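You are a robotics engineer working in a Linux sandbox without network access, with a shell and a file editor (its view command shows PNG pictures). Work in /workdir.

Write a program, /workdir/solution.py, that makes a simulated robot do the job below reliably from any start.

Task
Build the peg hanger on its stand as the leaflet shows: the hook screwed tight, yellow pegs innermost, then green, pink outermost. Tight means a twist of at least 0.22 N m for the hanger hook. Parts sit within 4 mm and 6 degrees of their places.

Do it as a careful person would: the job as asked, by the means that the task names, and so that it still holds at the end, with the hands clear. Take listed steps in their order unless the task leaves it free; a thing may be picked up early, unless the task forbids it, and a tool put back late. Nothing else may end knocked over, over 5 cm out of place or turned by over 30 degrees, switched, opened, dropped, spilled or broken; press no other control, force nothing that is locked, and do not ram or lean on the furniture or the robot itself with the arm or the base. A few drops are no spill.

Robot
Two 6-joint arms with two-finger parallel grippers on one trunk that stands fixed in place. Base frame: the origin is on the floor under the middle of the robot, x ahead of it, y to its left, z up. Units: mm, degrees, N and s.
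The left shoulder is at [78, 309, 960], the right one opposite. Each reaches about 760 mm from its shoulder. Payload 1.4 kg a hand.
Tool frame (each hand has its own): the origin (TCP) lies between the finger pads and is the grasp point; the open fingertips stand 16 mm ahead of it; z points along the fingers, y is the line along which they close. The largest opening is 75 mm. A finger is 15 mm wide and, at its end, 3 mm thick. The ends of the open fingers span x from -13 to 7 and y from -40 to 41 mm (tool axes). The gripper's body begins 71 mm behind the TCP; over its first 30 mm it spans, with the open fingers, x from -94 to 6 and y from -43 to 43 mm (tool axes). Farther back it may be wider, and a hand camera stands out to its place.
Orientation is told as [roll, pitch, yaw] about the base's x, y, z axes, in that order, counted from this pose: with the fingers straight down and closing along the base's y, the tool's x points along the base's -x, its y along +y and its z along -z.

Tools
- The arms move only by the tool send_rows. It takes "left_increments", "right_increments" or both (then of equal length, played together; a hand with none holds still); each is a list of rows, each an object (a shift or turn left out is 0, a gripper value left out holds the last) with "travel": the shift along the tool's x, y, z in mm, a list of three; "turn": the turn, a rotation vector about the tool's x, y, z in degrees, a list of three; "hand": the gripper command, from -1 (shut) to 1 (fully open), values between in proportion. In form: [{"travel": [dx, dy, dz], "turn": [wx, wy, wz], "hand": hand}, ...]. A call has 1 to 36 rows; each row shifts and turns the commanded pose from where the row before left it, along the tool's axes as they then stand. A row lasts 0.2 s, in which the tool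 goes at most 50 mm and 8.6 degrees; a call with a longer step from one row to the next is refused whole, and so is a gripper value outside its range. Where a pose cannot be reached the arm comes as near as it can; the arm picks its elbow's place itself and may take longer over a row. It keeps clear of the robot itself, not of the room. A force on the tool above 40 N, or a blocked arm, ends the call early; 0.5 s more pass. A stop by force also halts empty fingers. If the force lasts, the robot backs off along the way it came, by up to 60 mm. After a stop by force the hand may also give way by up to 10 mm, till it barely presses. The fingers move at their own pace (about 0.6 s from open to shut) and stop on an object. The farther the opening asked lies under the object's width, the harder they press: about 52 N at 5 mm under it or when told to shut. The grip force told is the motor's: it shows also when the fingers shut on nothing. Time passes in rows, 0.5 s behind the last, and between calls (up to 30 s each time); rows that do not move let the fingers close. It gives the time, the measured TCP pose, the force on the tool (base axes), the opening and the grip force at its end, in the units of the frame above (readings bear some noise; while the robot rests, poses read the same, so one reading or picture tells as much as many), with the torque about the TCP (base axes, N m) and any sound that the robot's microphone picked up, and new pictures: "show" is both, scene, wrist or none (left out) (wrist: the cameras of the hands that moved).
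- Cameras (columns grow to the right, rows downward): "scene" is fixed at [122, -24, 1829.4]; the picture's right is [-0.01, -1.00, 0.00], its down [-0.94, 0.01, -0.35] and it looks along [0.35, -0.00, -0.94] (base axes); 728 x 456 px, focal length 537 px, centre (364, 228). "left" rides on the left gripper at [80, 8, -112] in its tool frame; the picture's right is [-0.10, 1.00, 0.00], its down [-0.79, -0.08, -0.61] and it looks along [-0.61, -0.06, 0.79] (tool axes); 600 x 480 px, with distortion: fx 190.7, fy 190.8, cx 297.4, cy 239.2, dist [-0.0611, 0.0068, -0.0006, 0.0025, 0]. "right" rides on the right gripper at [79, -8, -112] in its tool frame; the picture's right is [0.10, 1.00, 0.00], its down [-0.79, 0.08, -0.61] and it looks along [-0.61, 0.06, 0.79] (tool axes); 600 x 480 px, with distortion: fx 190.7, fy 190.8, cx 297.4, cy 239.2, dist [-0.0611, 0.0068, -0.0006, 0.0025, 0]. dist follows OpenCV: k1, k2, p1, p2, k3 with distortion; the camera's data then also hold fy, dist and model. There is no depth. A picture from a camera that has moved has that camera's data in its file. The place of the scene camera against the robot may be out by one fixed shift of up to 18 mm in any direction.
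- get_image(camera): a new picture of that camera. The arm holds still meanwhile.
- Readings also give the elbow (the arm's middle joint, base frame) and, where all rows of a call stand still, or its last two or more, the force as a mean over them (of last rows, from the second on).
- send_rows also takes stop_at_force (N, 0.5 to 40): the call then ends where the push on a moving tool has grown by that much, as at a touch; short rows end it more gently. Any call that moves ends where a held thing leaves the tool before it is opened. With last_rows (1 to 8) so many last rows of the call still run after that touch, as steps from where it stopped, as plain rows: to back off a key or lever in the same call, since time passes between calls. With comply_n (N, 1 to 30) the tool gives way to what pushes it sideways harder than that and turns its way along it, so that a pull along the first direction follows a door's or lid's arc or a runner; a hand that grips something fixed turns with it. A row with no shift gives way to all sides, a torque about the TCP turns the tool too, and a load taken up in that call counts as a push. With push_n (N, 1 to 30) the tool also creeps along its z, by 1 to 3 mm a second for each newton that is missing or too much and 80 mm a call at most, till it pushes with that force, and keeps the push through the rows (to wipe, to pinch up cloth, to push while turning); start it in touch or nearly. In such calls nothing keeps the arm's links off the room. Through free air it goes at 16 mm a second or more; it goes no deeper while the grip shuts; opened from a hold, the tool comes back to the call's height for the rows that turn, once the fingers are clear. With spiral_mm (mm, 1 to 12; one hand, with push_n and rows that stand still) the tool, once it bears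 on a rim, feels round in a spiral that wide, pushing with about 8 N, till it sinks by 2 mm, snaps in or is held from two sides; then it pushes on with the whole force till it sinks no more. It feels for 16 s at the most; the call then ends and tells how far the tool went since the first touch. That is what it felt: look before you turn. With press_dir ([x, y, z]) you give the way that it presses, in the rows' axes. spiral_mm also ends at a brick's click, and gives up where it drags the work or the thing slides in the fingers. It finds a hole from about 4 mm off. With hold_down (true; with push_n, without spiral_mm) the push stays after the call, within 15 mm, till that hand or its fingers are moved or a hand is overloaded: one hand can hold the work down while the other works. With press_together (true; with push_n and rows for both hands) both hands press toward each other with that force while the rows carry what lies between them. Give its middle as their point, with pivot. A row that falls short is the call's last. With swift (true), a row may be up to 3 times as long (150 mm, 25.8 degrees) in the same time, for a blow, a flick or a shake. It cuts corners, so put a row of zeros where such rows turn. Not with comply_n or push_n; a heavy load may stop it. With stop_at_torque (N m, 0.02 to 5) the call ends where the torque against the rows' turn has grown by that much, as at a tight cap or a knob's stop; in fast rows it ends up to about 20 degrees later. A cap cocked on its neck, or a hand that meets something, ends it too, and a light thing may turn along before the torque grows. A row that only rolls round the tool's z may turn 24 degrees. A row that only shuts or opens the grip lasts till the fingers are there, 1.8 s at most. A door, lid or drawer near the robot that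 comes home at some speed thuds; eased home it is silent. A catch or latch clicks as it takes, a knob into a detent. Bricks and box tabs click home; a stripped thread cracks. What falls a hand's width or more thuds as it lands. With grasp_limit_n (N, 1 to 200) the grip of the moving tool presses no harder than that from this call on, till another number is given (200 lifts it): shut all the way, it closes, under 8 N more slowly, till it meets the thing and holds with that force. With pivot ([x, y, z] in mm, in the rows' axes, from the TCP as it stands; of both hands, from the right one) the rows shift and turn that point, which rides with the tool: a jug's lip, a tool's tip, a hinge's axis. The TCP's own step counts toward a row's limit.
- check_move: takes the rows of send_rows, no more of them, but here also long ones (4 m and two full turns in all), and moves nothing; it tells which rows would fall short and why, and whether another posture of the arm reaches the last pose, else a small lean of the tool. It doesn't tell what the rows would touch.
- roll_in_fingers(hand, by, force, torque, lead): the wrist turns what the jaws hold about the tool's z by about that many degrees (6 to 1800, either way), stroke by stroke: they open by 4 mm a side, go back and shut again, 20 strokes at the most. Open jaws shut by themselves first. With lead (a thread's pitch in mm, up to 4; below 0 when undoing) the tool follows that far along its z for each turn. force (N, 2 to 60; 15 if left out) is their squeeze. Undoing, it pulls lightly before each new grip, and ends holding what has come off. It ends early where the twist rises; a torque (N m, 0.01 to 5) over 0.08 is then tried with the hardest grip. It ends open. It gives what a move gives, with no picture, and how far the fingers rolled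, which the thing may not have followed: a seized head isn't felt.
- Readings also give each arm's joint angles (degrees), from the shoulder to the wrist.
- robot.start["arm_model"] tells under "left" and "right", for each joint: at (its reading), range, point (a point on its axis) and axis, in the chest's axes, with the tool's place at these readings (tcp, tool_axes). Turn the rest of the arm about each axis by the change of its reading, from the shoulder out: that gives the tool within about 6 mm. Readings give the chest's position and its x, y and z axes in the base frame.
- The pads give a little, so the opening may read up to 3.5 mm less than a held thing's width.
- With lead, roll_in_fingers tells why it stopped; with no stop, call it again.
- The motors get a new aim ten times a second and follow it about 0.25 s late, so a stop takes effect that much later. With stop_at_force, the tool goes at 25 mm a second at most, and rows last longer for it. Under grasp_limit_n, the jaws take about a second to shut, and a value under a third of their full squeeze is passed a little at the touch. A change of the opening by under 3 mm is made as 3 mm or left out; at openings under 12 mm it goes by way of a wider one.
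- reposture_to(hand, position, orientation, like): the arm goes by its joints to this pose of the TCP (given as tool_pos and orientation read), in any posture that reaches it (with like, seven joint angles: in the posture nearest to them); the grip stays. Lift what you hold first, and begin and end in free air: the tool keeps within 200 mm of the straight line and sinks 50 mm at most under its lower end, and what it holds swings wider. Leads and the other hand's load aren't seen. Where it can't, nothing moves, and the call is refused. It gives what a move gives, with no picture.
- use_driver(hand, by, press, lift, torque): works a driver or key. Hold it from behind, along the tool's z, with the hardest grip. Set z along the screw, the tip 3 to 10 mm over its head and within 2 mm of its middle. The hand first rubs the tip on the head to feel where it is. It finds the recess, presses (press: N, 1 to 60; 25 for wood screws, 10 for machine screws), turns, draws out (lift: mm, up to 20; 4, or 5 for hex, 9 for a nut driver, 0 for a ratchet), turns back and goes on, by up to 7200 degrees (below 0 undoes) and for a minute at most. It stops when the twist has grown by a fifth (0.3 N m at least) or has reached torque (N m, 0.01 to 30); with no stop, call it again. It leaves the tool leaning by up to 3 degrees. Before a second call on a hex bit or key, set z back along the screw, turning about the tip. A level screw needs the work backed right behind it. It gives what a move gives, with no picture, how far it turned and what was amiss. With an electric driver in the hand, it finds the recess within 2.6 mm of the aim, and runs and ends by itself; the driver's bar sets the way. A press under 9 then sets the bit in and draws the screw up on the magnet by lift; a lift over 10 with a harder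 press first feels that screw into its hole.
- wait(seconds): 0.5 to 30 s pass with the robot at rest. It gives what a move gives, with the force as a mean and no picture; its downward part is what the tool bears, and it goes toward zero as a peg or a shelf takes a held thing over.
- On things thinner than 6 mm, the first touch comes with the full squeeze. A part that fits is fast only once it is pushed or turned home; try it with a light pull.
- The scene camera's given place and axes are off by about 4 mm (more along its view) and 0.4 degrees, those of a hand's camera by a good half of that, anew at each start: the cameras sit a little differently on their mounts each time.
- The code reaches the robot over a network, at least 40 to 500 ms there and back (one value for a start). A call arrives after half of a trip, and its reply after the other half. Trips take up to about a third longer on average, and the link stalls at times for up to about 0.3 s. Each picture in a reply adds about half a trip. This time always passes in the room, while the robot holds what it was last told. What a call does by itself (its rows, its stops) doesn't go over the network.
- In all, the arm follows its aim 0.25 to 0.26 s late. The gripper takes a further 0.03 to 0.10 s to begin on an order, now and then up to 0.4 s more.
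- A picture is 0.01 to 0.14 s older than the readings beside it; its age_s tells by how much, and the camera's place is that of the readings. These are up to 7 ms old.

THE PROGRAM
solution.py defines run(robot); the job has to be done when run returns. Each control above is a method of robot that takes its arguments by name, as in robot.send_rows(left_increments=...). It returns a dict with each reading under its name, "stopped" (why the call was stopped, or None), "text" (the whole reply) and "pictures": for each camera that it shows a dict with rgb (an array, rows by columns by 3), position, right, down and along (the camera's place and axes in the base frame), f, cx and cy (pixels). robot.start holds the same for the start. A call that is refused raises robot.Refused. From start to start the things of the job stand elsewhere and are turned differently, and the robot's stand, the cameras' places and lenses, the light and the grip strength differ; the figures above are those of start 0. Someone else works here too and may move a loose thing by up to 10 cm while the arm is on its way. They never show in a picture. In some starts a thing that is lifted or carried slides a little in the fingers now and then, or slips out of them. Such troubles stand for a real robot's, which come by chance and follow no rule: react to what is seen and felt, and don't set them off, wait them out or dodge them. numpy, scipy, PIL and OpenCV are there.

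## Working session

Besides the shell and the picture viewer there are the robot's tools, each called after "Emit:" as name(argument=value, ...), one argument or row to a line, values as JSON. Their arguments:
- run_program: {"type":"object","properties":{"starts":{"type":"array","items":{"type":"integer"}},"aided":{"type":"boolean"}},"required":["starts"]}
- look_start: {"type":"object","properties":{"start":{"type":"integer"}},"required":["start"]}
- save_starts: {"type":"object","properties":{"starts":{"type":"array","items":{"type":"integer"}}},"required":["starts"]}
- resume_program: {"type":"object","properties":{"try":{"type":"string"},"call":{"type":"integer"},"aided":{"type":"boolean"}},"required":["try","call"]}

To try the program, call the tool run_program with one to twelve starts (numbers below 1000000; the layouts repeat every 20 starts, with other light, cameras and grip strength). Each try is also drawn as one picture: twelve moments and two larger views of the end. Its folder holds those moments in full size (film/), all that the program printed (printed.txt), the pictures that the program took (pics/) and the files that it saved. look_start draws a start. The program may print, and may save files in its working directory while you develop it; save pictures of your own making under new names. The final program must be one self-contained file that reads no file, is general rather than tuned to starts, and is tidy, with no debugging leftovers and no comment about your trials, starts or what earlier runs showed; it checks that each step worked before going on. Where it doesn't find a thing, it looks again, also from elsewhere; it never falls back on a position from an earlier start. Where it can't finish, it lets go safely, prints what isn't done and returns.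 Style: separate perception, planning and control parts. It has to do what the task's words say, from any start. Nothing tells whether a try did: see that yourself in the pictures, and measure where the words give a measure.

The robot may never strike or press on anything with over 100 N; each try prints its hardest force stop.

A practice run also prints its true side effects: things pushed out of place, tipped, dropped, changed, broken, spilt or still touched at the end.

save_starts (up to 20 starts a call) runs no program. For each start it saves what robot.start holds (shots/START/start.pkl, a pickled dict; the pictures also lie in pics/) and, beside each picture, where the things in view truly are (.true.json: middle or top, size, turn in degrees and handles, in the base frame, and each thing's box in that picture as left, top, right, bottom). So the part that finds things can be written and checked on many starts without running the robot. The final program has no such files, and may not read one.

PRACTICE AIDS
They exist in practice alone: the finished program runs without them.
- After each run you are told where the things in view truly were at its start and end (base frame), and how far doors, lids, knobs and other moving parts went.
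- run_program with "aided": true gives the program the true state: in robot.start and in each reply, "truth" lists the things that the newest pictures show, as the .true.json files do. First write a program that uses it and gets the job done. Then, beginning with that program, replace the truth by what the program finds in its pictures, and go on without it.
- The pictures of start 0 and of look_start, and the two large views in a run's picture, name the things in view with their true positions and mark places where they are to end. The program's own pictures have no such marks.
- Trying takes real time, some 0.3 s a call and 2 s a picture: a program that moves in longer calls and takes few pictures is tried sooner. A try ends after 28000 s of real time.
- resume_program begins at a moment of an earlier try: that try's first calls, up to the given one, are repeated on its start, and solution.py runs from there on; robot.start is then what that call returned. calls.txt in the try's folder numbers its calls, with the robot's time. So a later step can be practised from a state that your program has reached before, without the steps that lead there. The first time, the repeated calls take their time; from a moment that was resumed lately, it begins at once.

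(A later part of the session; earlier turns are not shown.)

```bash
cd /workdir; cat src/d_world.py
```

```text
class Belief:
    """A Kalman filter over the robot's calibration and the poses of all things."""

    def __init__(self):
        self.mean, self.covariance, self.used = np.zeros(300), np.zeros((300, 300)), 0

    def add(self, sigma, mean=0.0):
        block = slice(self.used, self.used + len(sigma))
        self.used, self.mean[block] = block.stop, mean
        self.loosen(block, sigma)
        return block

    def rows(self, block, matrix):
        """A Jacobian that is this matrix on the block and zero elsewhere."""
        jacobian = np.zeros((len(matrix), len(self.mean)))
        jacobian[:, block] = matrix
        return jacobian

    def spread_of(self, jacobian):
        return jacobian @ self.covariance @ jacobian.T

    def loosen(self, block, sigma):
        self.covariance[block, block] += np.diag(np.square(sigma))

    def redefine(self, block, jacobian, sigma):
        """Makes the block's error a function of all errors, plus fresh noise."""
        own, cross = self.spread_of(jacobian), jacobian @ self.covariance
        self.covariance[block], self.covariance[:, block] = cross, cross.T
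        self.covariance[block, block] = own
        self.loosen(block, sigma)

    def update(self, jacobian, surprise, noise):
        cross = self.covariance @ jacobian.T
        gain = cross @ np.linalg.inv(jacobian @ cross + noise)
        self.mean += gain @ surprise
        self.covariance -= gain @ cross.T
        self.covariance = (self.covariance + self.covariance.T) / 2


def told_pose(readings, side):
    rotation = Rotation.from_euler("xyz", readings[side + "_orientation"], degrees=True).as_matrix()
    return pose(rotation @ np.diag([-1.0, 1, -1]), readings[side + "_tool_pos"])


class Limb:
    """Where one arm truly is, given what its motors read."""
    PLAY = np.array([0.14, 0.09, 0.06, 0.12, 0.16, 0.12])
    MASSES = np.array([1.2, 1.0, 0.5, 0.8])
    CARRIED_BY = np.triu(np.ones((4, 4)))[[0, 0, 1, 2, 3, 3]]

    def __init__(self, side, start, belief):
        self.side, self.belief = side, belief
        self.linkage = Linkage(start["arm_model"][side], np.array(start["chest position"]))
        self.mount = inverse(told_pose(start, side)) @ View(side, start["pictures"][side]).told
        self.offsets = belief.add([2.0] * 6)
        self.sag = belief.add([0, 0.05, 0.08, 0.25, 0.5, 0.8], [0, 0.02, 0.06, 0.28, 0.68, 1.5])
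        self.footing = belief.add([4, 4, 4, 0.8, 0.8, 0])
        self.mount_error = belief.add(spread(1.5, 0.3))
        self.play = belief.add(self.PLAY)
        self.joints, self.opening = self.linkage.backward(told_pose(start, side)), 75.0

    def note(self, joints):
        """Takes new motor angles; the play in the joints is then another."""
        travel = np.abs(joints - self.joints).max()
        if travel > 0.12:
            self.belief.mean[self.play] *= 0.4
            self.belief.redefine(self.play, self.belief.rows(self.play, 0.4 * np.eye(6)), 0.92 * self.PLAY)
            self.belief.loosen(self.offsets, [0.004 * np.sqrt(travel)] * 6)
        self.joints = joints

    def gravity(self, joints):
        """The torque of the arm's own weight about each joint, N m."""
        tool, points, axes = self.linkage.chain(joints)
        centres = np.array([points[1:3].mean(0), points[2:4].mean(0), points[4], apply(tool, np.array([-35, 0, -90]))])
        moments = np.cross(centres[None] - points[:, None], -0.0098 * Z) @ axes[..., None]
        return (moments[..., 0] * self.MASSES * self.CARRIED_BY).sum(1)

    def bend(self, joints):
        """By how much the links stand off the motors' angles."""
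        mean = self.belief.mean
        return mean[self.offsets] + mean[self.sag] * self.gravity(joints)

    def base(self):
        foot = pose(position=self.linkage.base)
        return nudge(foot, self.belief.mean[self.footing]) @ inverse(foot)

    def chain(self, joints):
        tool, points, _ = self.linkage.chain(joints + self.bend(joints))
        base = self.base()
        return base @ tool, apply(base, points)

    def tool(self):
        """The tool's pose now and its Jacobian on the belief."""
        angles = self.joints + self.bend(self.joints) + self.belief.mean[self.play]
        tool, slopes, rows = self.base() @ self.linkage.forward(angles), self.linkage.jacobian(angles), self.belief.rows
        return tool, (rows(self.offsets, slopes) + rows(self.play, slopes)
                      + rows(self.sag, slopes * self.gravity(self.joints))
                      + rows(self.footing, carried(tool[:3, 3] - self.linkage.base)))

    def attached(self, place, block):
        """Pose and Jacobian of something fixed to the tool, whose own error is in this block."""
        tool, jacobian = self.tool()
        place = tool @ nudge(place, self.belief.mean[block])
        return place, carried(place[:3, 3] - tool[:3, 3]) @ jacobian + self.belief.rows(block, turned(tool))

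    def rough_joints(self, tools):
        return self.linkage.backward(inverse(self.base()) @ tools) - self.belief.mean[self.offsets]

    def joints_for(self, tool):
        """The motor angles that truly put the tool there."""
        angles = self.linkage.backward(inverse(self.base()) @ tool)
        return angles - self.bend(angles - self.belief.mean[self.offsets])

    def bodies(self, joints=None, opening=None):
        tool, points = self.chain(self.joints if joints is None else joints)
        hand = gripper(self.opening if opening is None else opening)
        return [(body, tool @ place) for body, place in hand] + links(points)


@dataclass(eq=False)
class Thing:
    """One real thing; its place is in its holder's tool frame while it is held."""
    part: Part
    colour: str
    block: slice
    place: np.ndarray = None
    holder: Limb = None
    seat: "Seat" = None
    loose: bool = True

    def __str__(self):
        return f"{self.colour} {self.part.name}"


@dataclass(eq=False)
class Seat:
    """A place for a part on another thing: its poses there, how deep it goes in, its leading point,
    and how far it has to be screwed on before it stays."""
    base: Thing
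    poses: list
    depth: float
    tip: np.ndarray
    screw: float = 0


class World:
    """What is known of the robot and the things on the table."""

    def __init__(self, start):
        self.belief = Belief()
        self.limbs = {side: Limb(side, start, self.belief) for side in ("left", "right")}
        self.scene_error = self.belief.add(spread(11, 0.4))
        self.things = []

    def new(self, part, colour, loose=True):
        self.things.append(Thing(part, colour, self.belief.add(np.zeros(6)), loose=loose))
        return self.things[-1]

    def known(self, *left_out):
        return [thing for thing in self.things if thing.place is not None and thing not in left_out]

    def locate(self, thing):
        if thing.holder:
            return thing.holder.attached(thing.place, thing.block)
        return nudge(thing.place, self.belief.mean[thing.block]), self.belief.rows(thing.block, np.eye(6))

    def pose(self, thing):
        return self.locate(thing)[0] if thing.holder else nudge(thing.place, self.belief.mean[thing.block])

    def grip(self, thing):
        """A held thing's pose in the tool frame."""
        return nudge(thing.place, self.belief.mean[thing.block])

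    def put(self, thing, place, sigma, like=None, holder=None):
        """Sets a thing's pose, as uncertain as the given (pose, Jacobian) that it hangs on, and sigma more."""
        jacobian = np.zeros((6, len(self.belief.mean)))
        if like:
            jacobian = carried(place[:3, 3] - like[0][:3, 3]) @ like[1]
        if holder:
            tool, of_tool = holder.tool()
            jacobian = turned(tool).T @ (jacobian - carried(place[:3, 3] - tool[:3, 3]) @ of_tool)
            place = inverse(tool) @ place
        thing.place, thing.holder, thing.seat, self.belief.mean[thing.block] = place, holder, None, 0
        self.belief.redefine(thing.block, jacobian, sigma)

    def held_by(self, limb):
        return next((thing for thing in self.things if thing.holder is limb), None)

    def view(self, camera, picture):
        view = View(camera, picture)
        if camera in self.limbs:
            limb = self.limbs[camera]
            limb.note(limb.linkage.backward(view.told @ inverse(limb.mount)))
        return view

    def camera(self, view):
        if view.camera in self.limbs:
            limb = self.limbs[view.camera]
            return limb.attached(limb.mount, limb.mount_error)
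        return nudge(view.told, self.belief.mean[self.scene_error]), self.belief.rows(self.scene_error, np.eye(6))

    def matcher(self, view, thing):
        view.pose = self.camera(view)[0]
        screens = [(other.part.body, self.pose(other), -0.15) for other in self.known(thing)]
        for side, limb in self.limbs.items():
            bodies = limb.bodies()
            screens += [(*body, 1.5) for body in bodies[:3]] if side == view.camera else [(*body, 6) for body in bodies]
        alike = [(other.part.body, self.pose(other), 2) for other in self.known(thing) if other.colour == thing.colour]
        return Matcher(view, thing.part, thing.colour, screens, alike)

    def relation(self, view, thing):
        """A thing's pose, and the Jacobian of its twist as the camera would see it."""
        (place, of_thing), (camera, of_camera) = self.locate(thing), self.camera(view)
        return place, of_thing - carried(place[:3, 3] - camera[:3, 3]) @ of_camera

    def mishap(self, thing):
        """The covariance of a slip between the pads or, for a thing at rest, of a small knock."""
        if not thing.holder:
            return np.diag(spread(3.5, 4) ** 2)
        tool = thing.holder.tool()[0]
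        root = carried(self.pose(thing)[:3, 3] - apply(tool, 10 * Z)) @ turned(tool) * (3.5, 1, 3.5, 2.5, 9, 2.5)
        return root @ root.T

    def measure(self, view, thing):
        """Updates the belief by the thing's look in a picture.  True: seen; False: not there; None: out of sight."""
        place, jacobian = self.relation(view, thing)
        expected, matcher = self.belief.spread_of(jacobian), self.matcher(view, thing)
        if not view.shows(apply(place, thing.part.body.core)).any():
            return None
        fit = matcher.fit(place, 2 * expected + np.diag(spread(0.5, 0.5) ** 2))
        for reach, doubtful in ((0.3, 0.75), (1, 0.68), (1, 0.6), (4, GOOD_FIT)):
            if fit and fit.quality < doubtful:
                wide = matcher.fit(place, 2 * expected + reach * self.mishap(thing))
                fit = wide if wide and wide.quality > fit.quality + 0.04 + 0.03 * reach else fit
        TRACE(view, thing, fit, place, expected)
        if fit is None or fit.quality < GOOD_FIT:
            return False if fit and fit.seen > 0.45 else None
        self.absorb(view, thing, fit)
        return True

    def absorb(self, view, thing, fit):
        """Takes in a fit; one far off what was expected means that the thing, or else the hand, has shifted."""
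        place, jacobian = self.relation(view, thing)
        moved = between(place, fit.pose)
        surprise = moved + fit.pull
        if surprise @ np.linalg.solve(self.belief.spread_of(jacobian) + fit.covariance, surprise) > 25:
            if thing.holder:
                axes = turned(thing.holder.tool()[0])
                self.belief.covariance[thing.block, thing.block] += axes.T @ self.mishap(thing) @ axes
            elif thing.loose:
                self.belief.loosen(thing.block, spread(norm(moved[:3]) + 0.5, norm(moved[3:]) + 0.5))
            elif view.camera in self.limbs:
                self.belief.loosen(self.limbs[view.camera].play, 3 * Limb.PLAY)
        self.belief.update(jacobian, surprise, fit.covariance)

    def discover(self, view, things, rests, area=TABLE_AREA):
        """Hunts a picture for things of one kind that have no known place."""
        missing = [thing for thing in things if thing.place is None]
        if not missing:
            return
        part, colour = missing[0].part, missing[0].colour
        claimed = [(other.part.body, self.pose(other), 8 if other.part is LEAFLET else 4) for other in self.known()
                   if other.colour == colour or other.part is LEAFLET]
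        yaws = np.arange(0, 360 / part.symmetry, np.clip(800 / part.body.radius, 8, 20))
        matcher = self.matcher(view, missing[0])
        for fit in matcher.hunt(rests, yaws, claimed, area, 6 + 3 * len(missing)):
            place = laid(rests, fit.pose, view.pose[:3, 3])
            if missing and fit.quality > GOOD_FIT + 0.05 and fit.seen > 0.5 and self.vacant(part, place):
                thing = missing.pop(0)
                self.put(thing, place, RESTING * spread(30, 30) + spread(0.5, 0.3))
                self.absorb(view, thing, fit)

    def square_up(self, view, stand):
        """Finds how the stand's tenon is turned, which only a close picture tells."""
        (place, jacobian), matcher = self.locate(stand), Matcher(view, TENON, stand.colour, [])
        view.pose, jacobian[5] = self.camera(view)[0], 0
        place = max((place @ at(yaw=yaw) for yaw in range(-45, 45, 2)), key=matcher.contrast)
        self.put(stand, place, (0, 0, 0, 0, 0, 4), (place, jacobian))

    def misfit(self, thing, seat):
        """How far the thing is from its place at the seat's mouth, and the Jacobian of that."""
        (place, of_thing), (base, of_base) = self.locate(thing), self.locate(seat.base)
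        point, home = (apply(frame, seat.tip + seat.depth * Z) for frame in (place, base @ seat.poses[0]))
        return point - home, (carried(point - place[:3, 3]) @ of_thing - carried(home - base[:3, 3]) @ of_base)[:3]

    def filled(self, seat):
        """Whether a thing sits in the seat, straight and all the way down."""
        thing = self.occupant(seat)
        if thing is None:
            return False
        miss = self.misfit(thing, seat)[0]
        return norm(miss[:2]) < 4 and miss[2] < 4.5 and lean(inverse(self.pose(seat.base)) @ self.pose(thing)) < 8

    def bind(self, thing):
        """Takes in that a thing is in its seat, so that each of the two tells of the other."""
        miss, jacobian = self.misfit(thing, thing.seat)
        self.belief.update(jacobian, -miss, np.diag([0.6, 0.6, 1.2]) ** 2)

    def occupant(self, seat):
        return next((thing for thing in self.things if thing.seat is seat), None)

    def expect(self, view, thing, seat):
        """Looks whether a thing of unknown place is in this seat."""
        self.put(thing, self.pose(seat.base) @ seat.poses[0], (1.2, 1.2, 0.4, 1, 1, 3), self.locate(seat.base))
        if self.measure(view, thing):
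            thing.seat = seat
        else:
            thing.place = None

    def read_holes(self, view, seats, pegs):
        """Looks which colour of peg stands in each of these seats."""
        for seat in seats:
            view.pose = self.camera(view)[0]
            head = view.cells(apply(self.pose(seat.base) @ seat.poses[0], PEG.body.core * (1, 1, 0)))
            colour = max(PEG_COLOURS, key=lambda name: view.colours[name][head].mean())
            peg = next((peg for peg in pegs if peg.place is None and peg.colour == colour), None)
            if peg and not self.occupant(seat) and view.colours[colour][head].mean() > 0.4:
                self.expect(view, peg, seat)

    def jostle(self, things, sigma):
        """Notes that these things may have shifted together, about the first of them."""
        pivot = self.pose(things[0])[:3, 3]
        slopes = sum(self.belief.rows(thing.block, carried(self.pose(thing)[:3, 3] - pivot).T) for thing in things)
        self.belief.covariance += slopes.T @ np.diag(np.square(sigma)) @ slopes

    def vacant(self, part, place):
        core = apply(place, part.body.core)
        return all((other.part.body.distance(apply(inverse(self.pose(other)), core)) < 0).mean() < 0.2
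                   for other in self.known())


def laid(rests, place, eye):
    """The nearest way of resting on the table, slid along the line of sight."""
    rest = max(rests, key=lambda rest: rest[2, :3] @ place[2, :3])
    ray = place[:3, 3] - eye
    spot = place[:3, 3] + ray * (TABLE + rest[2, 3] - place[2, 3]) / ray[2]
    return pose(rot(yaw_of(place @ inverse(rest)) * Z) @ rest[:3, :3], spot)


def TRACE(*arguments):
    pass
```

```bash
cd /workdir; cat src/e_planning.py
```

```text
# ======================================================================================
# Planning
# ======================================================================================

FULL_OPENING = 75.0
JOINT_MARGIN = 3.5
HOOK_TILTS = (45, 50, 55)


@dataclass(eq=False)
class Grasp:
    """The tool's pose in a part's frame, the part's width there, and how good a hold that is.

    The plain grasps are a thinner set for searches over many places.
    """
    tool: np.ndarray
    width: float
    worth: float
    plain: bool = False

    @property
    def opening(self):
        return min(FULL_OPENING, self.width + (20 if self.width > 30 else 13))


def pinches(point, width, worth, bites, yaws, plain=True, tilts=range(-180, 180, 5)):
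    """Grasps that close on a point across the part's z; a bite is how far the tips reach past it."""
    return [Grasp(at(*point, yaw + half) @ pose(rot((180 - tilt) * Y)) @ at(1 + 0.15 * (bite - 4), 0, bite - 16),
                  width, worth + 0.06 * bite, plain and tilt % 10 == 0 and bite == bites[0])
            for yaw, half, tilt, bite in itertools.product(yaws, (0, 180), tilts, bites)]


def part_grasps():
    hub = [grasp for yaw in (0, 90) for x in (-14, 0, 14)
           for grasp in pinches(rot(yaw * Z) @ (x, 0, 18), 52, 1 - abs(x) / 30, (10,), [yaw], x == 0)]
    hub += pinches((0, 0, STUD_TOP - 9), 9.4, -1, (8,), range(0, 180, 30))
    hub += pinches((0, 0, STUD_TOP - 4), 9.4, -1.5, (4, 7), range(0, 180, 10), tilts=range(54, 72, 2))
    arm = [grasp for x in (-64, -57, -50, -43) for grasp in pinches((x, 0, -4), 19.7, 1, (7, 4, 11), [0], x == -57)]
    arm += pinches((RINGS[0], 0, -4), 29.8, 0.2, (7, 9), [0])
    arm += pinches((RINGS[0], 0, -4), 29.8, -0.1, (7, 9), (-20, -10, 10, 20), tilts=range(-40, 41, 5))
    hook = pinches((0, 0, HOOK_EYE), 44, 1, (12,), [90], tilts=HOOK_TILTS)
    hook += pinches((0, 0, HOOK_EYE - 2), 7.5, 1, (16,), [0], tilts=HOOK_TILTS)
    peg = [grasp for yaw in range(0, 180, 15) for grasp in pinches((0, 0, -3.5), 22.2, 1, (4, 3, 5, 6), [yaw], yaw % 30 == 0)]
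    return {HUB: hub, ARM: arm, HOOK: hook, PEG: peg}


GRASPS = part_grasps()


class Obstacles:
    """The table and everything on it, as a cloud of points."""

    def __init__(self, world, bodies=()):
        things = [thing for thing in world.known() if not thing.holder]
        clouds = [apply(world.pose(thing), thing.part.body.cloud) for thing in things]
        clouds += [apply(place, body.corners) for body, place in bodies]
        self.owners = np.repeat([id(thing) for thing in things] + [0] * len(bodies), [len(cloud) for cloud in clouds])
        self.cloud = np.vstack(clouds)
        self.tree = cKDTree(self.cloud)

    def clearance(self, bodies, horizon=25.0, but=None):
        least = horizon
        for body, place in bodies:
            least = min(least, apply(place, body.corners)[:, 2].min() - TABLE)
            near = np.array(self.tree.query_ball_point(apply(place, body.centre), body.radius + max(least, 0)), int)
            near = near[self.owners[near] != id(but)]
            if len(near):
                least = min(least, body.distance(apply(inverse(place), self.cloud[near])).min())
        return least

    def elbow_room(self, tool, opening, depth, but, least):
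        """A score for the space round the gripper there and on its ways in and out."""
        shifts = [0 * Z, 0.6 * way_in(tool)] + [share * way_out(depth, tool) for share in (0.5, 1)]
        bodies = [hand_at(shifted(tool, shift), opening) for shift in shifts]
        fingers = self.clearance([body for hand in bodies for body in hand[:2]], 5, but)
        if fingers < least:
            return -np.inf
        rest = self.clearance([body for hand in bodies for body in hand[2:]], 15, but)
        return -np.inf if rest < 5 else (fingers - 5) / 3 + (rest - 15) / 15


def hand_at(tool, opening):
    return [(body, tool @ place) for body, place in gripper(opening)]


@functools.cache
def fits(part, grasp):
    """Whether the fingers can shut on the part there, even if a little off, without meeting it elsewhere first."""
    cloud = apply(inverse(grasp.tool), part.body.cloud)
    cloud = np.vstack([cloud + (x, 0, -1.5) for x in both(2.5)])
    gaps = [body.distance(apply(inverse(place), cloud)).min() for body, place in gripper(grasp.width + 2)]
    return min(gaps[:2]) > 0 and min(gaps[2:]) > 3


def way_in(tools):
    """The shift to where an empty hand waits before a grasp and after it: upward and toward the wrist."""
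    return 40 * unit(Z - tools[..., :3, 2])


def way_out(depths, tools):
    """The shift that lifts a part straight out of a seat so deep, or off the table."""
    depths = np.asarray(depths, float)[..., None]
    return np.where(depths > 0, (depths + 18) * Z, 1.2 * way_in(tools))


def ease(limb, tools, depths):
    """A score for working at these tool poses; minus infinity where the arm cannot."""
    scores, tilt = np.full(tools.shape[:-2], -np.inf, np.float32), np.arccos(np.clip(-tools[..., 2, 2], -1, 1)) / RAD
    down = tilt < 85
    low, high = tools[down], tools[down]
    high[:, :3, 3] += way_out(np.broadcast_to(depths, down.shape)[down], low)
    room = np.minimum(*(limb.linkage.room(limb.rough_joints(poses)) for poses in (low, high))) - JOINT_MARGIN
    scores[down] = np.where(room > 0, np.minimum(room, 20) / 25 - np.maximum(tilt[down] - 35, 0) / 40, -np.inf)
    return scores


def free_turn(limb, tool, centre):
    """How many degrees the arm can swing the tool clockwise round an upright axis."""
    room = limb.linkage.room(limb.rough_joints(np.array([swung(tool, centre, -angle) for angle in range(130)])))
    return int(np.cumprod(room > 2).sum())


def lookout(limb, point, heading, tilt):
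    """A tool pose at this point and heading, tilted about as asked, that the arm can take."""
    tilts = sorted(range(0, 75, 5), key=lambda other: abs(other - tilt))
    tools = at(*point, heading) @ np.array([pose(rot((180 - other) * Y)) for other in tilts])
    return tools[np.minimum(limb.linkage.room(limb.rough_joints(tools)), 2 * JOINT_MARGIN).argmax()]


@dataclass
class Station:
    """A pose that a part has or may get: on the table, or in a seat."""
    seat: Seat
    pose: np.ndarray
    thing: Thing = None

    @property
    def depth(self):
        return self.seat.depth if self.seat else 0


@dataclass
class Carry:
    """One pick and place: which hand takes which thing how, and where it brings it."""
    thing: Thing
    limb: Limb
    grasp: Grasp
    goal: Station
    score: float


class Planner:
    LEG_COST, FAIR = 4.5, -3.3

    def __init__(self, world):
        self.world = world

    def stations(self, seat):
        return [Station(seat, self.world.pose(seat.base) @ local) for local in seat.poses]

    def table_stations(self, part, obstacles):
        """Ways to lay the part on free places of the table."""
        grid = np.stack(np.meshgrid(*map(np.arange, *TABLE_AREA, (40, 40)), [TABLE]), -1).reshape(-1, 3)
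        stations = []
        for rest, yaw in itertools.product(part.rests[:1], range(0, 360 // part.symmetry, 15)):
            base = at(yaw=yaw) @ rest
            points = apply(base, part.body.core[:25]) + grid[:, None]
            gaps = obstacles.tree.query(points, distance_upper_bound=50)[0].min(1)
            inside = ((points[..., :2] > TABLE_AREA[0] + 20) & (points[..., :2] < TABLE_AREA[1] - 150)).all((1, 2))
            stations += [Station(None, shifted(base, spot)) for spot in grid[(gaps > 40) & inside]]
        return stations

    def plan(self, things, seat, stopovers=(), grip=None):
        """The first carry on the best way to bring one of the things to the seat, or None."""
        part, obstacles, goals = things[0].part, Obstacles(self.world), self.stations(seat)
        best = self.search(obstacles, things, goals, [], [] if grip else GRASPS[part], grip)
        if best is None or best.score < self.FAIR:
            stops = [station for other in stopovers for station in self.stations(other)]
            plain = [grasp for grasp in GRASPS[part] if grasp.plain]
            other = self.search(obstacles, things, goals, stops or self.table_stations(part, obstacles), plain, grip)
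            best = max(filter(None, (best, other)), key=lambda carry: carry.score, default=None)
        return best

    def search(self, obstacles, things, goals, stops, grasps, grip):
        """Finds the best chain of carries; the room for the gripper is checked only along chains that look best."""
        starts = [Station(thing.seat, self.world.pose(thing), thing) for thing in things]
        stations, grasps, part = starts + goals + stops, grasps + [grip] * bool(grip), things[0].part
        tools = np.array([station.pose for station in stations])[:, None] @ np.array([grasp.tool for grasp in grasps])
        depths = np.array([station.depth for station in stations])[:, None]
        holds = list(itertools.product(self.world.limbs.values(), grasps))
        scores = np.hstack([ease(limb, tools, depths) for limb in self.world.limbs.values()])
        for index, goal in enumerate(goals, len(starts)):
            if goal.seat.screw:
                screwed = swung(tools[index], goal.pose[:3, 3], -goal.seat.screw)
                scores[index] += np.hstack([ease(limb, screwed, goal.depth) for limb in self.world.limbs.values()])
        if grip:
            held = np.array([grasp is grip and limb is things[0].holder for limb, grasp in holds])
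            scores[0], scores[:, [grasp is grip for _, grasp in holds] & ~held] = np.where(held, 0, -np.inf), -np.inf
        usable = np.flatnonzero(np.isfinite(scores).sum(0) > 1)
        scores, holds = scores[:, usable], [holds[index] for index in usable]
        worths = np.array([grasp.worth - self.LEG_COST for _, grasp in holds], np.float32)
        best, checked = None, {(0, hold) for hold in range(len(holds)) if grip}
        for trial in range(900 if holds else 0):
            hope, chain = best_chain(scores, worths, len(starts), len(goals), 4 if stops else 1)
            if hope <= (best.score + 0.003 * trial if best else -np.inf):
                break
            for index, hold in set(chain) - checked:
                station, grasp = stations[index], holds[hold][1]
                tool = station.pose @ grasp.tool
                if grasp is not grip and not fits(part, grasp):
                    scores[:, hold] = -np.inf
                    break
                room = obstacles.elbow_room(tool, grasp.opening, station.depth, station.thing,
                                            -3 if grasp is grip and not station.seat else 1.2)
                scores[index, hold] += room
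                if index >= len(starts) + len(goals) and room < -0.5:
                    scores[index] -= 0.1
                checked.add((index, hold))
            score = sum(scores[index, hold] + worths[hold] / 2 for index, hold in chain)
            if score > (best.score if best else -np.inf):
                best = Carry(stations[chain[0][0]].thing, *holds[chain[0][1]], stations[chain[1][0]], score)
        return best

    def route(self, limb, target, opening=None):
        """Joint waypoints from where the arm is to the target that keep clear of everything."""
        held = self.world.held_by(limb)
        other = next(other for other in self.world.limbs.values() if other is not limb)
        obstacles, start = Obstacles(self.world, other.bodies()), limb.joints

        def clearance(joints):
            bodies = limb.bodies(joints, opening)
            if held:
                bodies.append((held.part.body, limb.chain(joints)[0] @ self.world.grip(held)))
            return obstacles.clearance(bodies)

        ends = [(limb.chain(joints)[0][:3, 3], clearance(joints)) for joints in (start, target)]

        def shortfall(waypoints, enough):
            worst = 0
            for joints in RANDOM.permutation(spaced(limb.linkage, [start] + waypoints, 10, 5)):
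                position = limb.linkage.forward(joints + limb.bend(joints))[:3, 3]
                wanted = min([22] + [gap - 3 + 0.25 * norm(position - end) for end, gap in ends])
                worst = max(worst, wanted - clearance(joints))
                if worst >= enough:
                    break
            return worst

        best, least = None, np.inf
        for waypoints in self.detours(limb, start, target):
            short = shortfall(waypoints, least)
            if short < least:
                best, least = waypoints, short
            if least <= 0:
                break
        return best if least < 12 else None

    @staticmethod
    def detours(limb, start, target):
        """Ways from start to target: straight, then ever higher and nearer to the arm's base."""
        linkage = limb.linkage

        def over(joints, rise, back):
            tool = linkage.forward(joints)
            inward = unit((linkage.base - tool[:3, 3]) * (1, 1, 0))
            for more in (0, 30, 60, 100):
                tip = rot(0.2 * more * np.cross(Z, inward))
                via = linkage.backward(pose(tip @ tool[:3, :3], tool[:3, 3] + rise * Z + (back + more / 3) * inward))
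                if linkage.room(via) > 2:
                    break
            return np.clip(via, linkage.limits[:, 0] + 2, linkage.limits[:, 1] - 2)

        yield [target]
        for rise, back in ((30, 0), (70, 0), (30, 80), (110, 0), (70, 80), (160, 40), (20, 160), (110, 160)):
            first, last = over(start, rise, back), over(target, rise, back)
            yield from ([first, target], [last, target], [first, last, target])
            if back:
                yield [over(start, rise, 0), first, last, over(target, rise, 0), target]


def spaced(linkage, waypoints, step, turn):
    """Joint angles along the waypoints, so close that the tool moves about a step or a turn between them."""
    path = []
    for start, end in zip(waypoints, waypoints[1:]):
        twists = np.array([linkage.jacobian(start + share * (end - start)) @ (end - start) for share in (0, 0.5, 1)])
        count = int(max(norm(twists[:, :3]).max() / step, norm(twists[:, 3:]).max() / turn)) + 1
        path += list(np.linspace(start, end, count + 1)[1:])
    return path


def best_chain(scores, worths, starts, goals, legs):
    """The best score, and its pairs of station and hold, on the way from a start to a goal in so many legs at most.

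    The rows of scores are the starts, then the goals, then stops on the way; its columns are the holds.
    """
    value, arrivals, departures = np.full(len(scores), -np.inf, np.float32), [], []
    for _ in range(legs):
        value[:starts], value[starts:starts + goals] = -np.inf, 0
        arriving = scores + value[:, None]
        leaving = scores + (arriving.max(0) + worths)
        value = leaving.max(1)
        arrivals.insert(0, arriving)
        departures.insert(0, leaving)
    station, chain = value[:starts].argmax(), []
    for arriving, leaving in zip(arrivals, departures):
        hold = leaving[station].argmax()
        chain.append((station, hold))
        station = arriving[:, hold].argmax()
        chain.append((station, hold))
        if station < starts + goals:
            break
    return value[:starts].max(), chain
```

```bash
cd /workdir; cat src/f_control.py
```

```text
# ======================================================================================
# Control
# ======================================================================================

class Setback(Exception):
    """A step did not work; the job looks again and tries anew."""


class Resistance(Setback):
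    """A turn has met with the torque at which it was to stop."""


class Hand:
    """Drives one soft arm.  Its joints stick, so fine moves carry a small tremor that dies away."""
    STIFFNESS = np.array([80, 80, 80, 10, 10, 10]) * RAD
    FRICTION = np.array([0.25, 0.2, 0.25, 0.42, 0.55, 0.38])
    FRICTION_PER_LOAD = np.array([0, 0.09, 0.06, 0.25, 0.2, 0])
    TREMOR_SIGNS = np.array([1, 1, -1, -1, -1, 1])

    def __init__(self, robot, world, side):
        self.robot, self.world, self.side = robot, world, side
        self.limb = world.limbs[side]
        self.linkage = self.limb.linkage
        self.aim, self.target = told_pose(robot.start, side), self.limb.joints
        self.reply, self.refuge, self.misses = robot.start, None, np.zeros((0, 6))

    def take(self, reply):
        self.reply = reply
        NOTE(self, reply)
        for side, limb in self.world.limbs.items():
            limb.note(limb.linkage.backward(told_pose(reply, side)))
            limb.opening = reply[side + "_gripper_width"]
        if reply["stopped"]:
            self.aim, self.target = told_pose(reply, self.side), self.limb.joints
            raise (Resistance if "torque grew" in reply["stopped"] else Setback)(reply["stopped"])
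        if "out of reach" in reply["text"]:
            self.anchor()
            raise Setback("the arm fell short")

    def anchor(self):
        """Makes the robot's commanded pose known: the rows only add to it."""
        self.aim, self.target = told_pose(self.reply, self.side), self.limb.joints
        self.take(self.robot.reposture_to(hand=self.side, position=self.reply[self.side + "_tool_pos"],
                                          orientation=self.reply[self.side + "_orientation"],
                                          like=self.reply[self.side + "_joint angles"]))

    def send(self, path, opening=None, **options):
        """Commands these joint angles, one after the other."""
        rows = []
        for joints in path:
            limits = self.linkage.limits
            goal = self.linkage.forward(np.clip(joints, limits[:, 0] + (1, 1, -3, 1, 1, 1), limits[:, 1] - 1))
            goal = shifted(goal, self.trim(goal[:3, 3]))
            start, twist = self.aim, between(self.aim, goal)
            count = int(max(norm(twist[:3]) / 48, norm(twist[3:]) / 8.3)) + 1
            for share in np.arange(1, count + 1) / count:
                ahead = nudge(start, share * twist)
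                step = between(np.eye(4), inverse(self.aim) @ ahead)
                rows.append({"travel": step[:3].tolist(), "turn": step[3:].tolist()})
                self.aim = ahead
        if opening is not None:
            rows[0]["hand"] = 2 * opening / FULL_OPENING - 1
        for first in range(0, len(rows), 36):
            self.take(self.robot.send_rows(**{self.side + "_increments": rows[first:first + 36]}, **options))

    def trembling(self, path, calming=10, strength=1.6):
        """The path with a tremor on it, which fades while the arm stays at its end."""
        sizes = np.r_[np.full(len(path), strength), np.linspace(strength, 0.55, calming), 0]
        path = list(path) + [path[-1]] * (calming + 1)
        tremor = self.TREMOR_SIGNS * (self.FRICTION + self.FRICTION_PER_LOAD * np.abs(self.limb.gravity(self.target)))
        return [joints + tremor * size * (-1) ** row for row, (joints, size) in enumerate(zip(path, sizes))]

    def tool(self):
        return self.limb.tool()[0]

    def sweep(self, waypoints, opening=None):
        """A quick move through free air that ends slowly."""
        path = spaced(self.linkage, [self.target] + waypoints, 30, 7)
        quick, slow = path[:-1], spaced(self.linkage, ([self.target] + path)[-2:], 6, 2)
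        self.target = waypoints[-1]
        self.send(quick + self.trembling(slow, 7), opening)
        miss = self.correct("sweep")
        if norm(miss[:3]) > 15 or norm(miss[3:]) > 3:
            self.misses = self.misses[:-1]
            self.anchor()
            raise Setback("the arm did not get there")

    def correct(self, tag=""):
        """At rest in free air: gives the twist that is missing to the target, and allows for it from now on."""
        tool = self.linkage.forward(self.limb.joints)
        miss = between(tool, self.linkage.forward(self.target))
        LOG("  miss", tag, self.side, miss, self.trim(tool[:3, 3]), self.target)
        self.misses = np.vstack([self.misses, np.r_[tool[:3, 3], 0.3 * np.clip(miss[:3], -5, 5)]])
        return miss

    def trim(self, position):
        """The shift of the command that makes up for the misses noted so far, most for those nearby."""
        nearness = 0.25 + 0.75 * np.exp(-0.5 * (norm(self.misses[:, :3] - position) / 90) ** 2)
        return np.clip(nearness @ self.misses[:, 3:], -9, 9)

    def line(self, goal, step, wobble):
        start = self.limb.chain(self.target)[0]
        twist = between(start, goal)
        count = int(max(norm(twist[:3]), 2 * norm(twist[3:])) / step) + 1
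        tools = [shifted(nudge(start, twist * row / count), wobble * np.sqrt(row / count) * rot(50 * row * Z) @ X)
                 for row in range(1, count)]
        return [self.limb.joints_for(tool) for tool in tools + [goal]]

    def glide(self, goal, step=4.0, force=0.0, calming=10, wobble=0.0):
        """A slow straight move, which may spiral round its line and may end pressing down with a force."""
        path = self.line(goal, step, wobble)
        if self.linkage.room(path[-1]) < min(-1, self.linkage.room(self.target) - 1):
            raise Setback("the arm does not reach that far")
        self.target = path[-1]
        self.send(self.trembling(path + [self.pressing(self.target, force)] * bool(force), calming))

    def turn(self, centre, angle, force, stop_at_torque=None):
        """Swings the tool round an upright axis while it presses down; with no torque to stop at, it trembles."""
        start, count = self.limb.chain(self.target)[0], int(abs(angle) / 3) + 1
        path = [self.limb.joints_for(swung(start, centre, angle * (row + 1) / count)) for row in range(count)]
        self.target, path = path[-1], [self.pressing(joints, force) for joints in path]
        if stop_at_torque:
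            self.send(path, stop_at_torque=stop_at_torque)
        else:
            self.send(self.trembling(path, 7))

    def pressing(self, joints, force):
        """The command, a little past these angles, at which the tool bears down with this force."""
        return joints - self.linkage.jacobian(joints)[2] * force / RAD / 1000 / self.STIFFNESS

    def settle(self, goal, across, upright, point=None, tries=3):
        """Brings the tool, or a point that it carries, to rest at the goal in free air."""
        point = goal[:3, 3] if point is None else point
        for _ in range(tries):
            self.glide(goal, 8)
            miss = carried(point - goal[:3, 3]) @ self.correct("settle")
            if norm(miss[:2]) < across and abs(miss[2]) < upright:
                return

    def withdraw(self):
        """Goes straight back to where the hand was last in free air."""
        self.glide(self.limb.chain(self.refuge)[0], 7, calming=3)
        self.refuge = None

    def relax(self):
        """Takes all load off the arm where it stands."""
        self.target = self.limb.joints
        self.send(self.trembling([self.target], 4, 0.9))

    def fingers(self, opening):
        self.send([self.target] * 5, opening)

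    def view(self):
        return self.world.view(self.side, self.robot.get_image(camera=self.side)["pictures"][self.side])


def LOG(*arguments):
    pass


def NOTE(*arguments):
    pass
```

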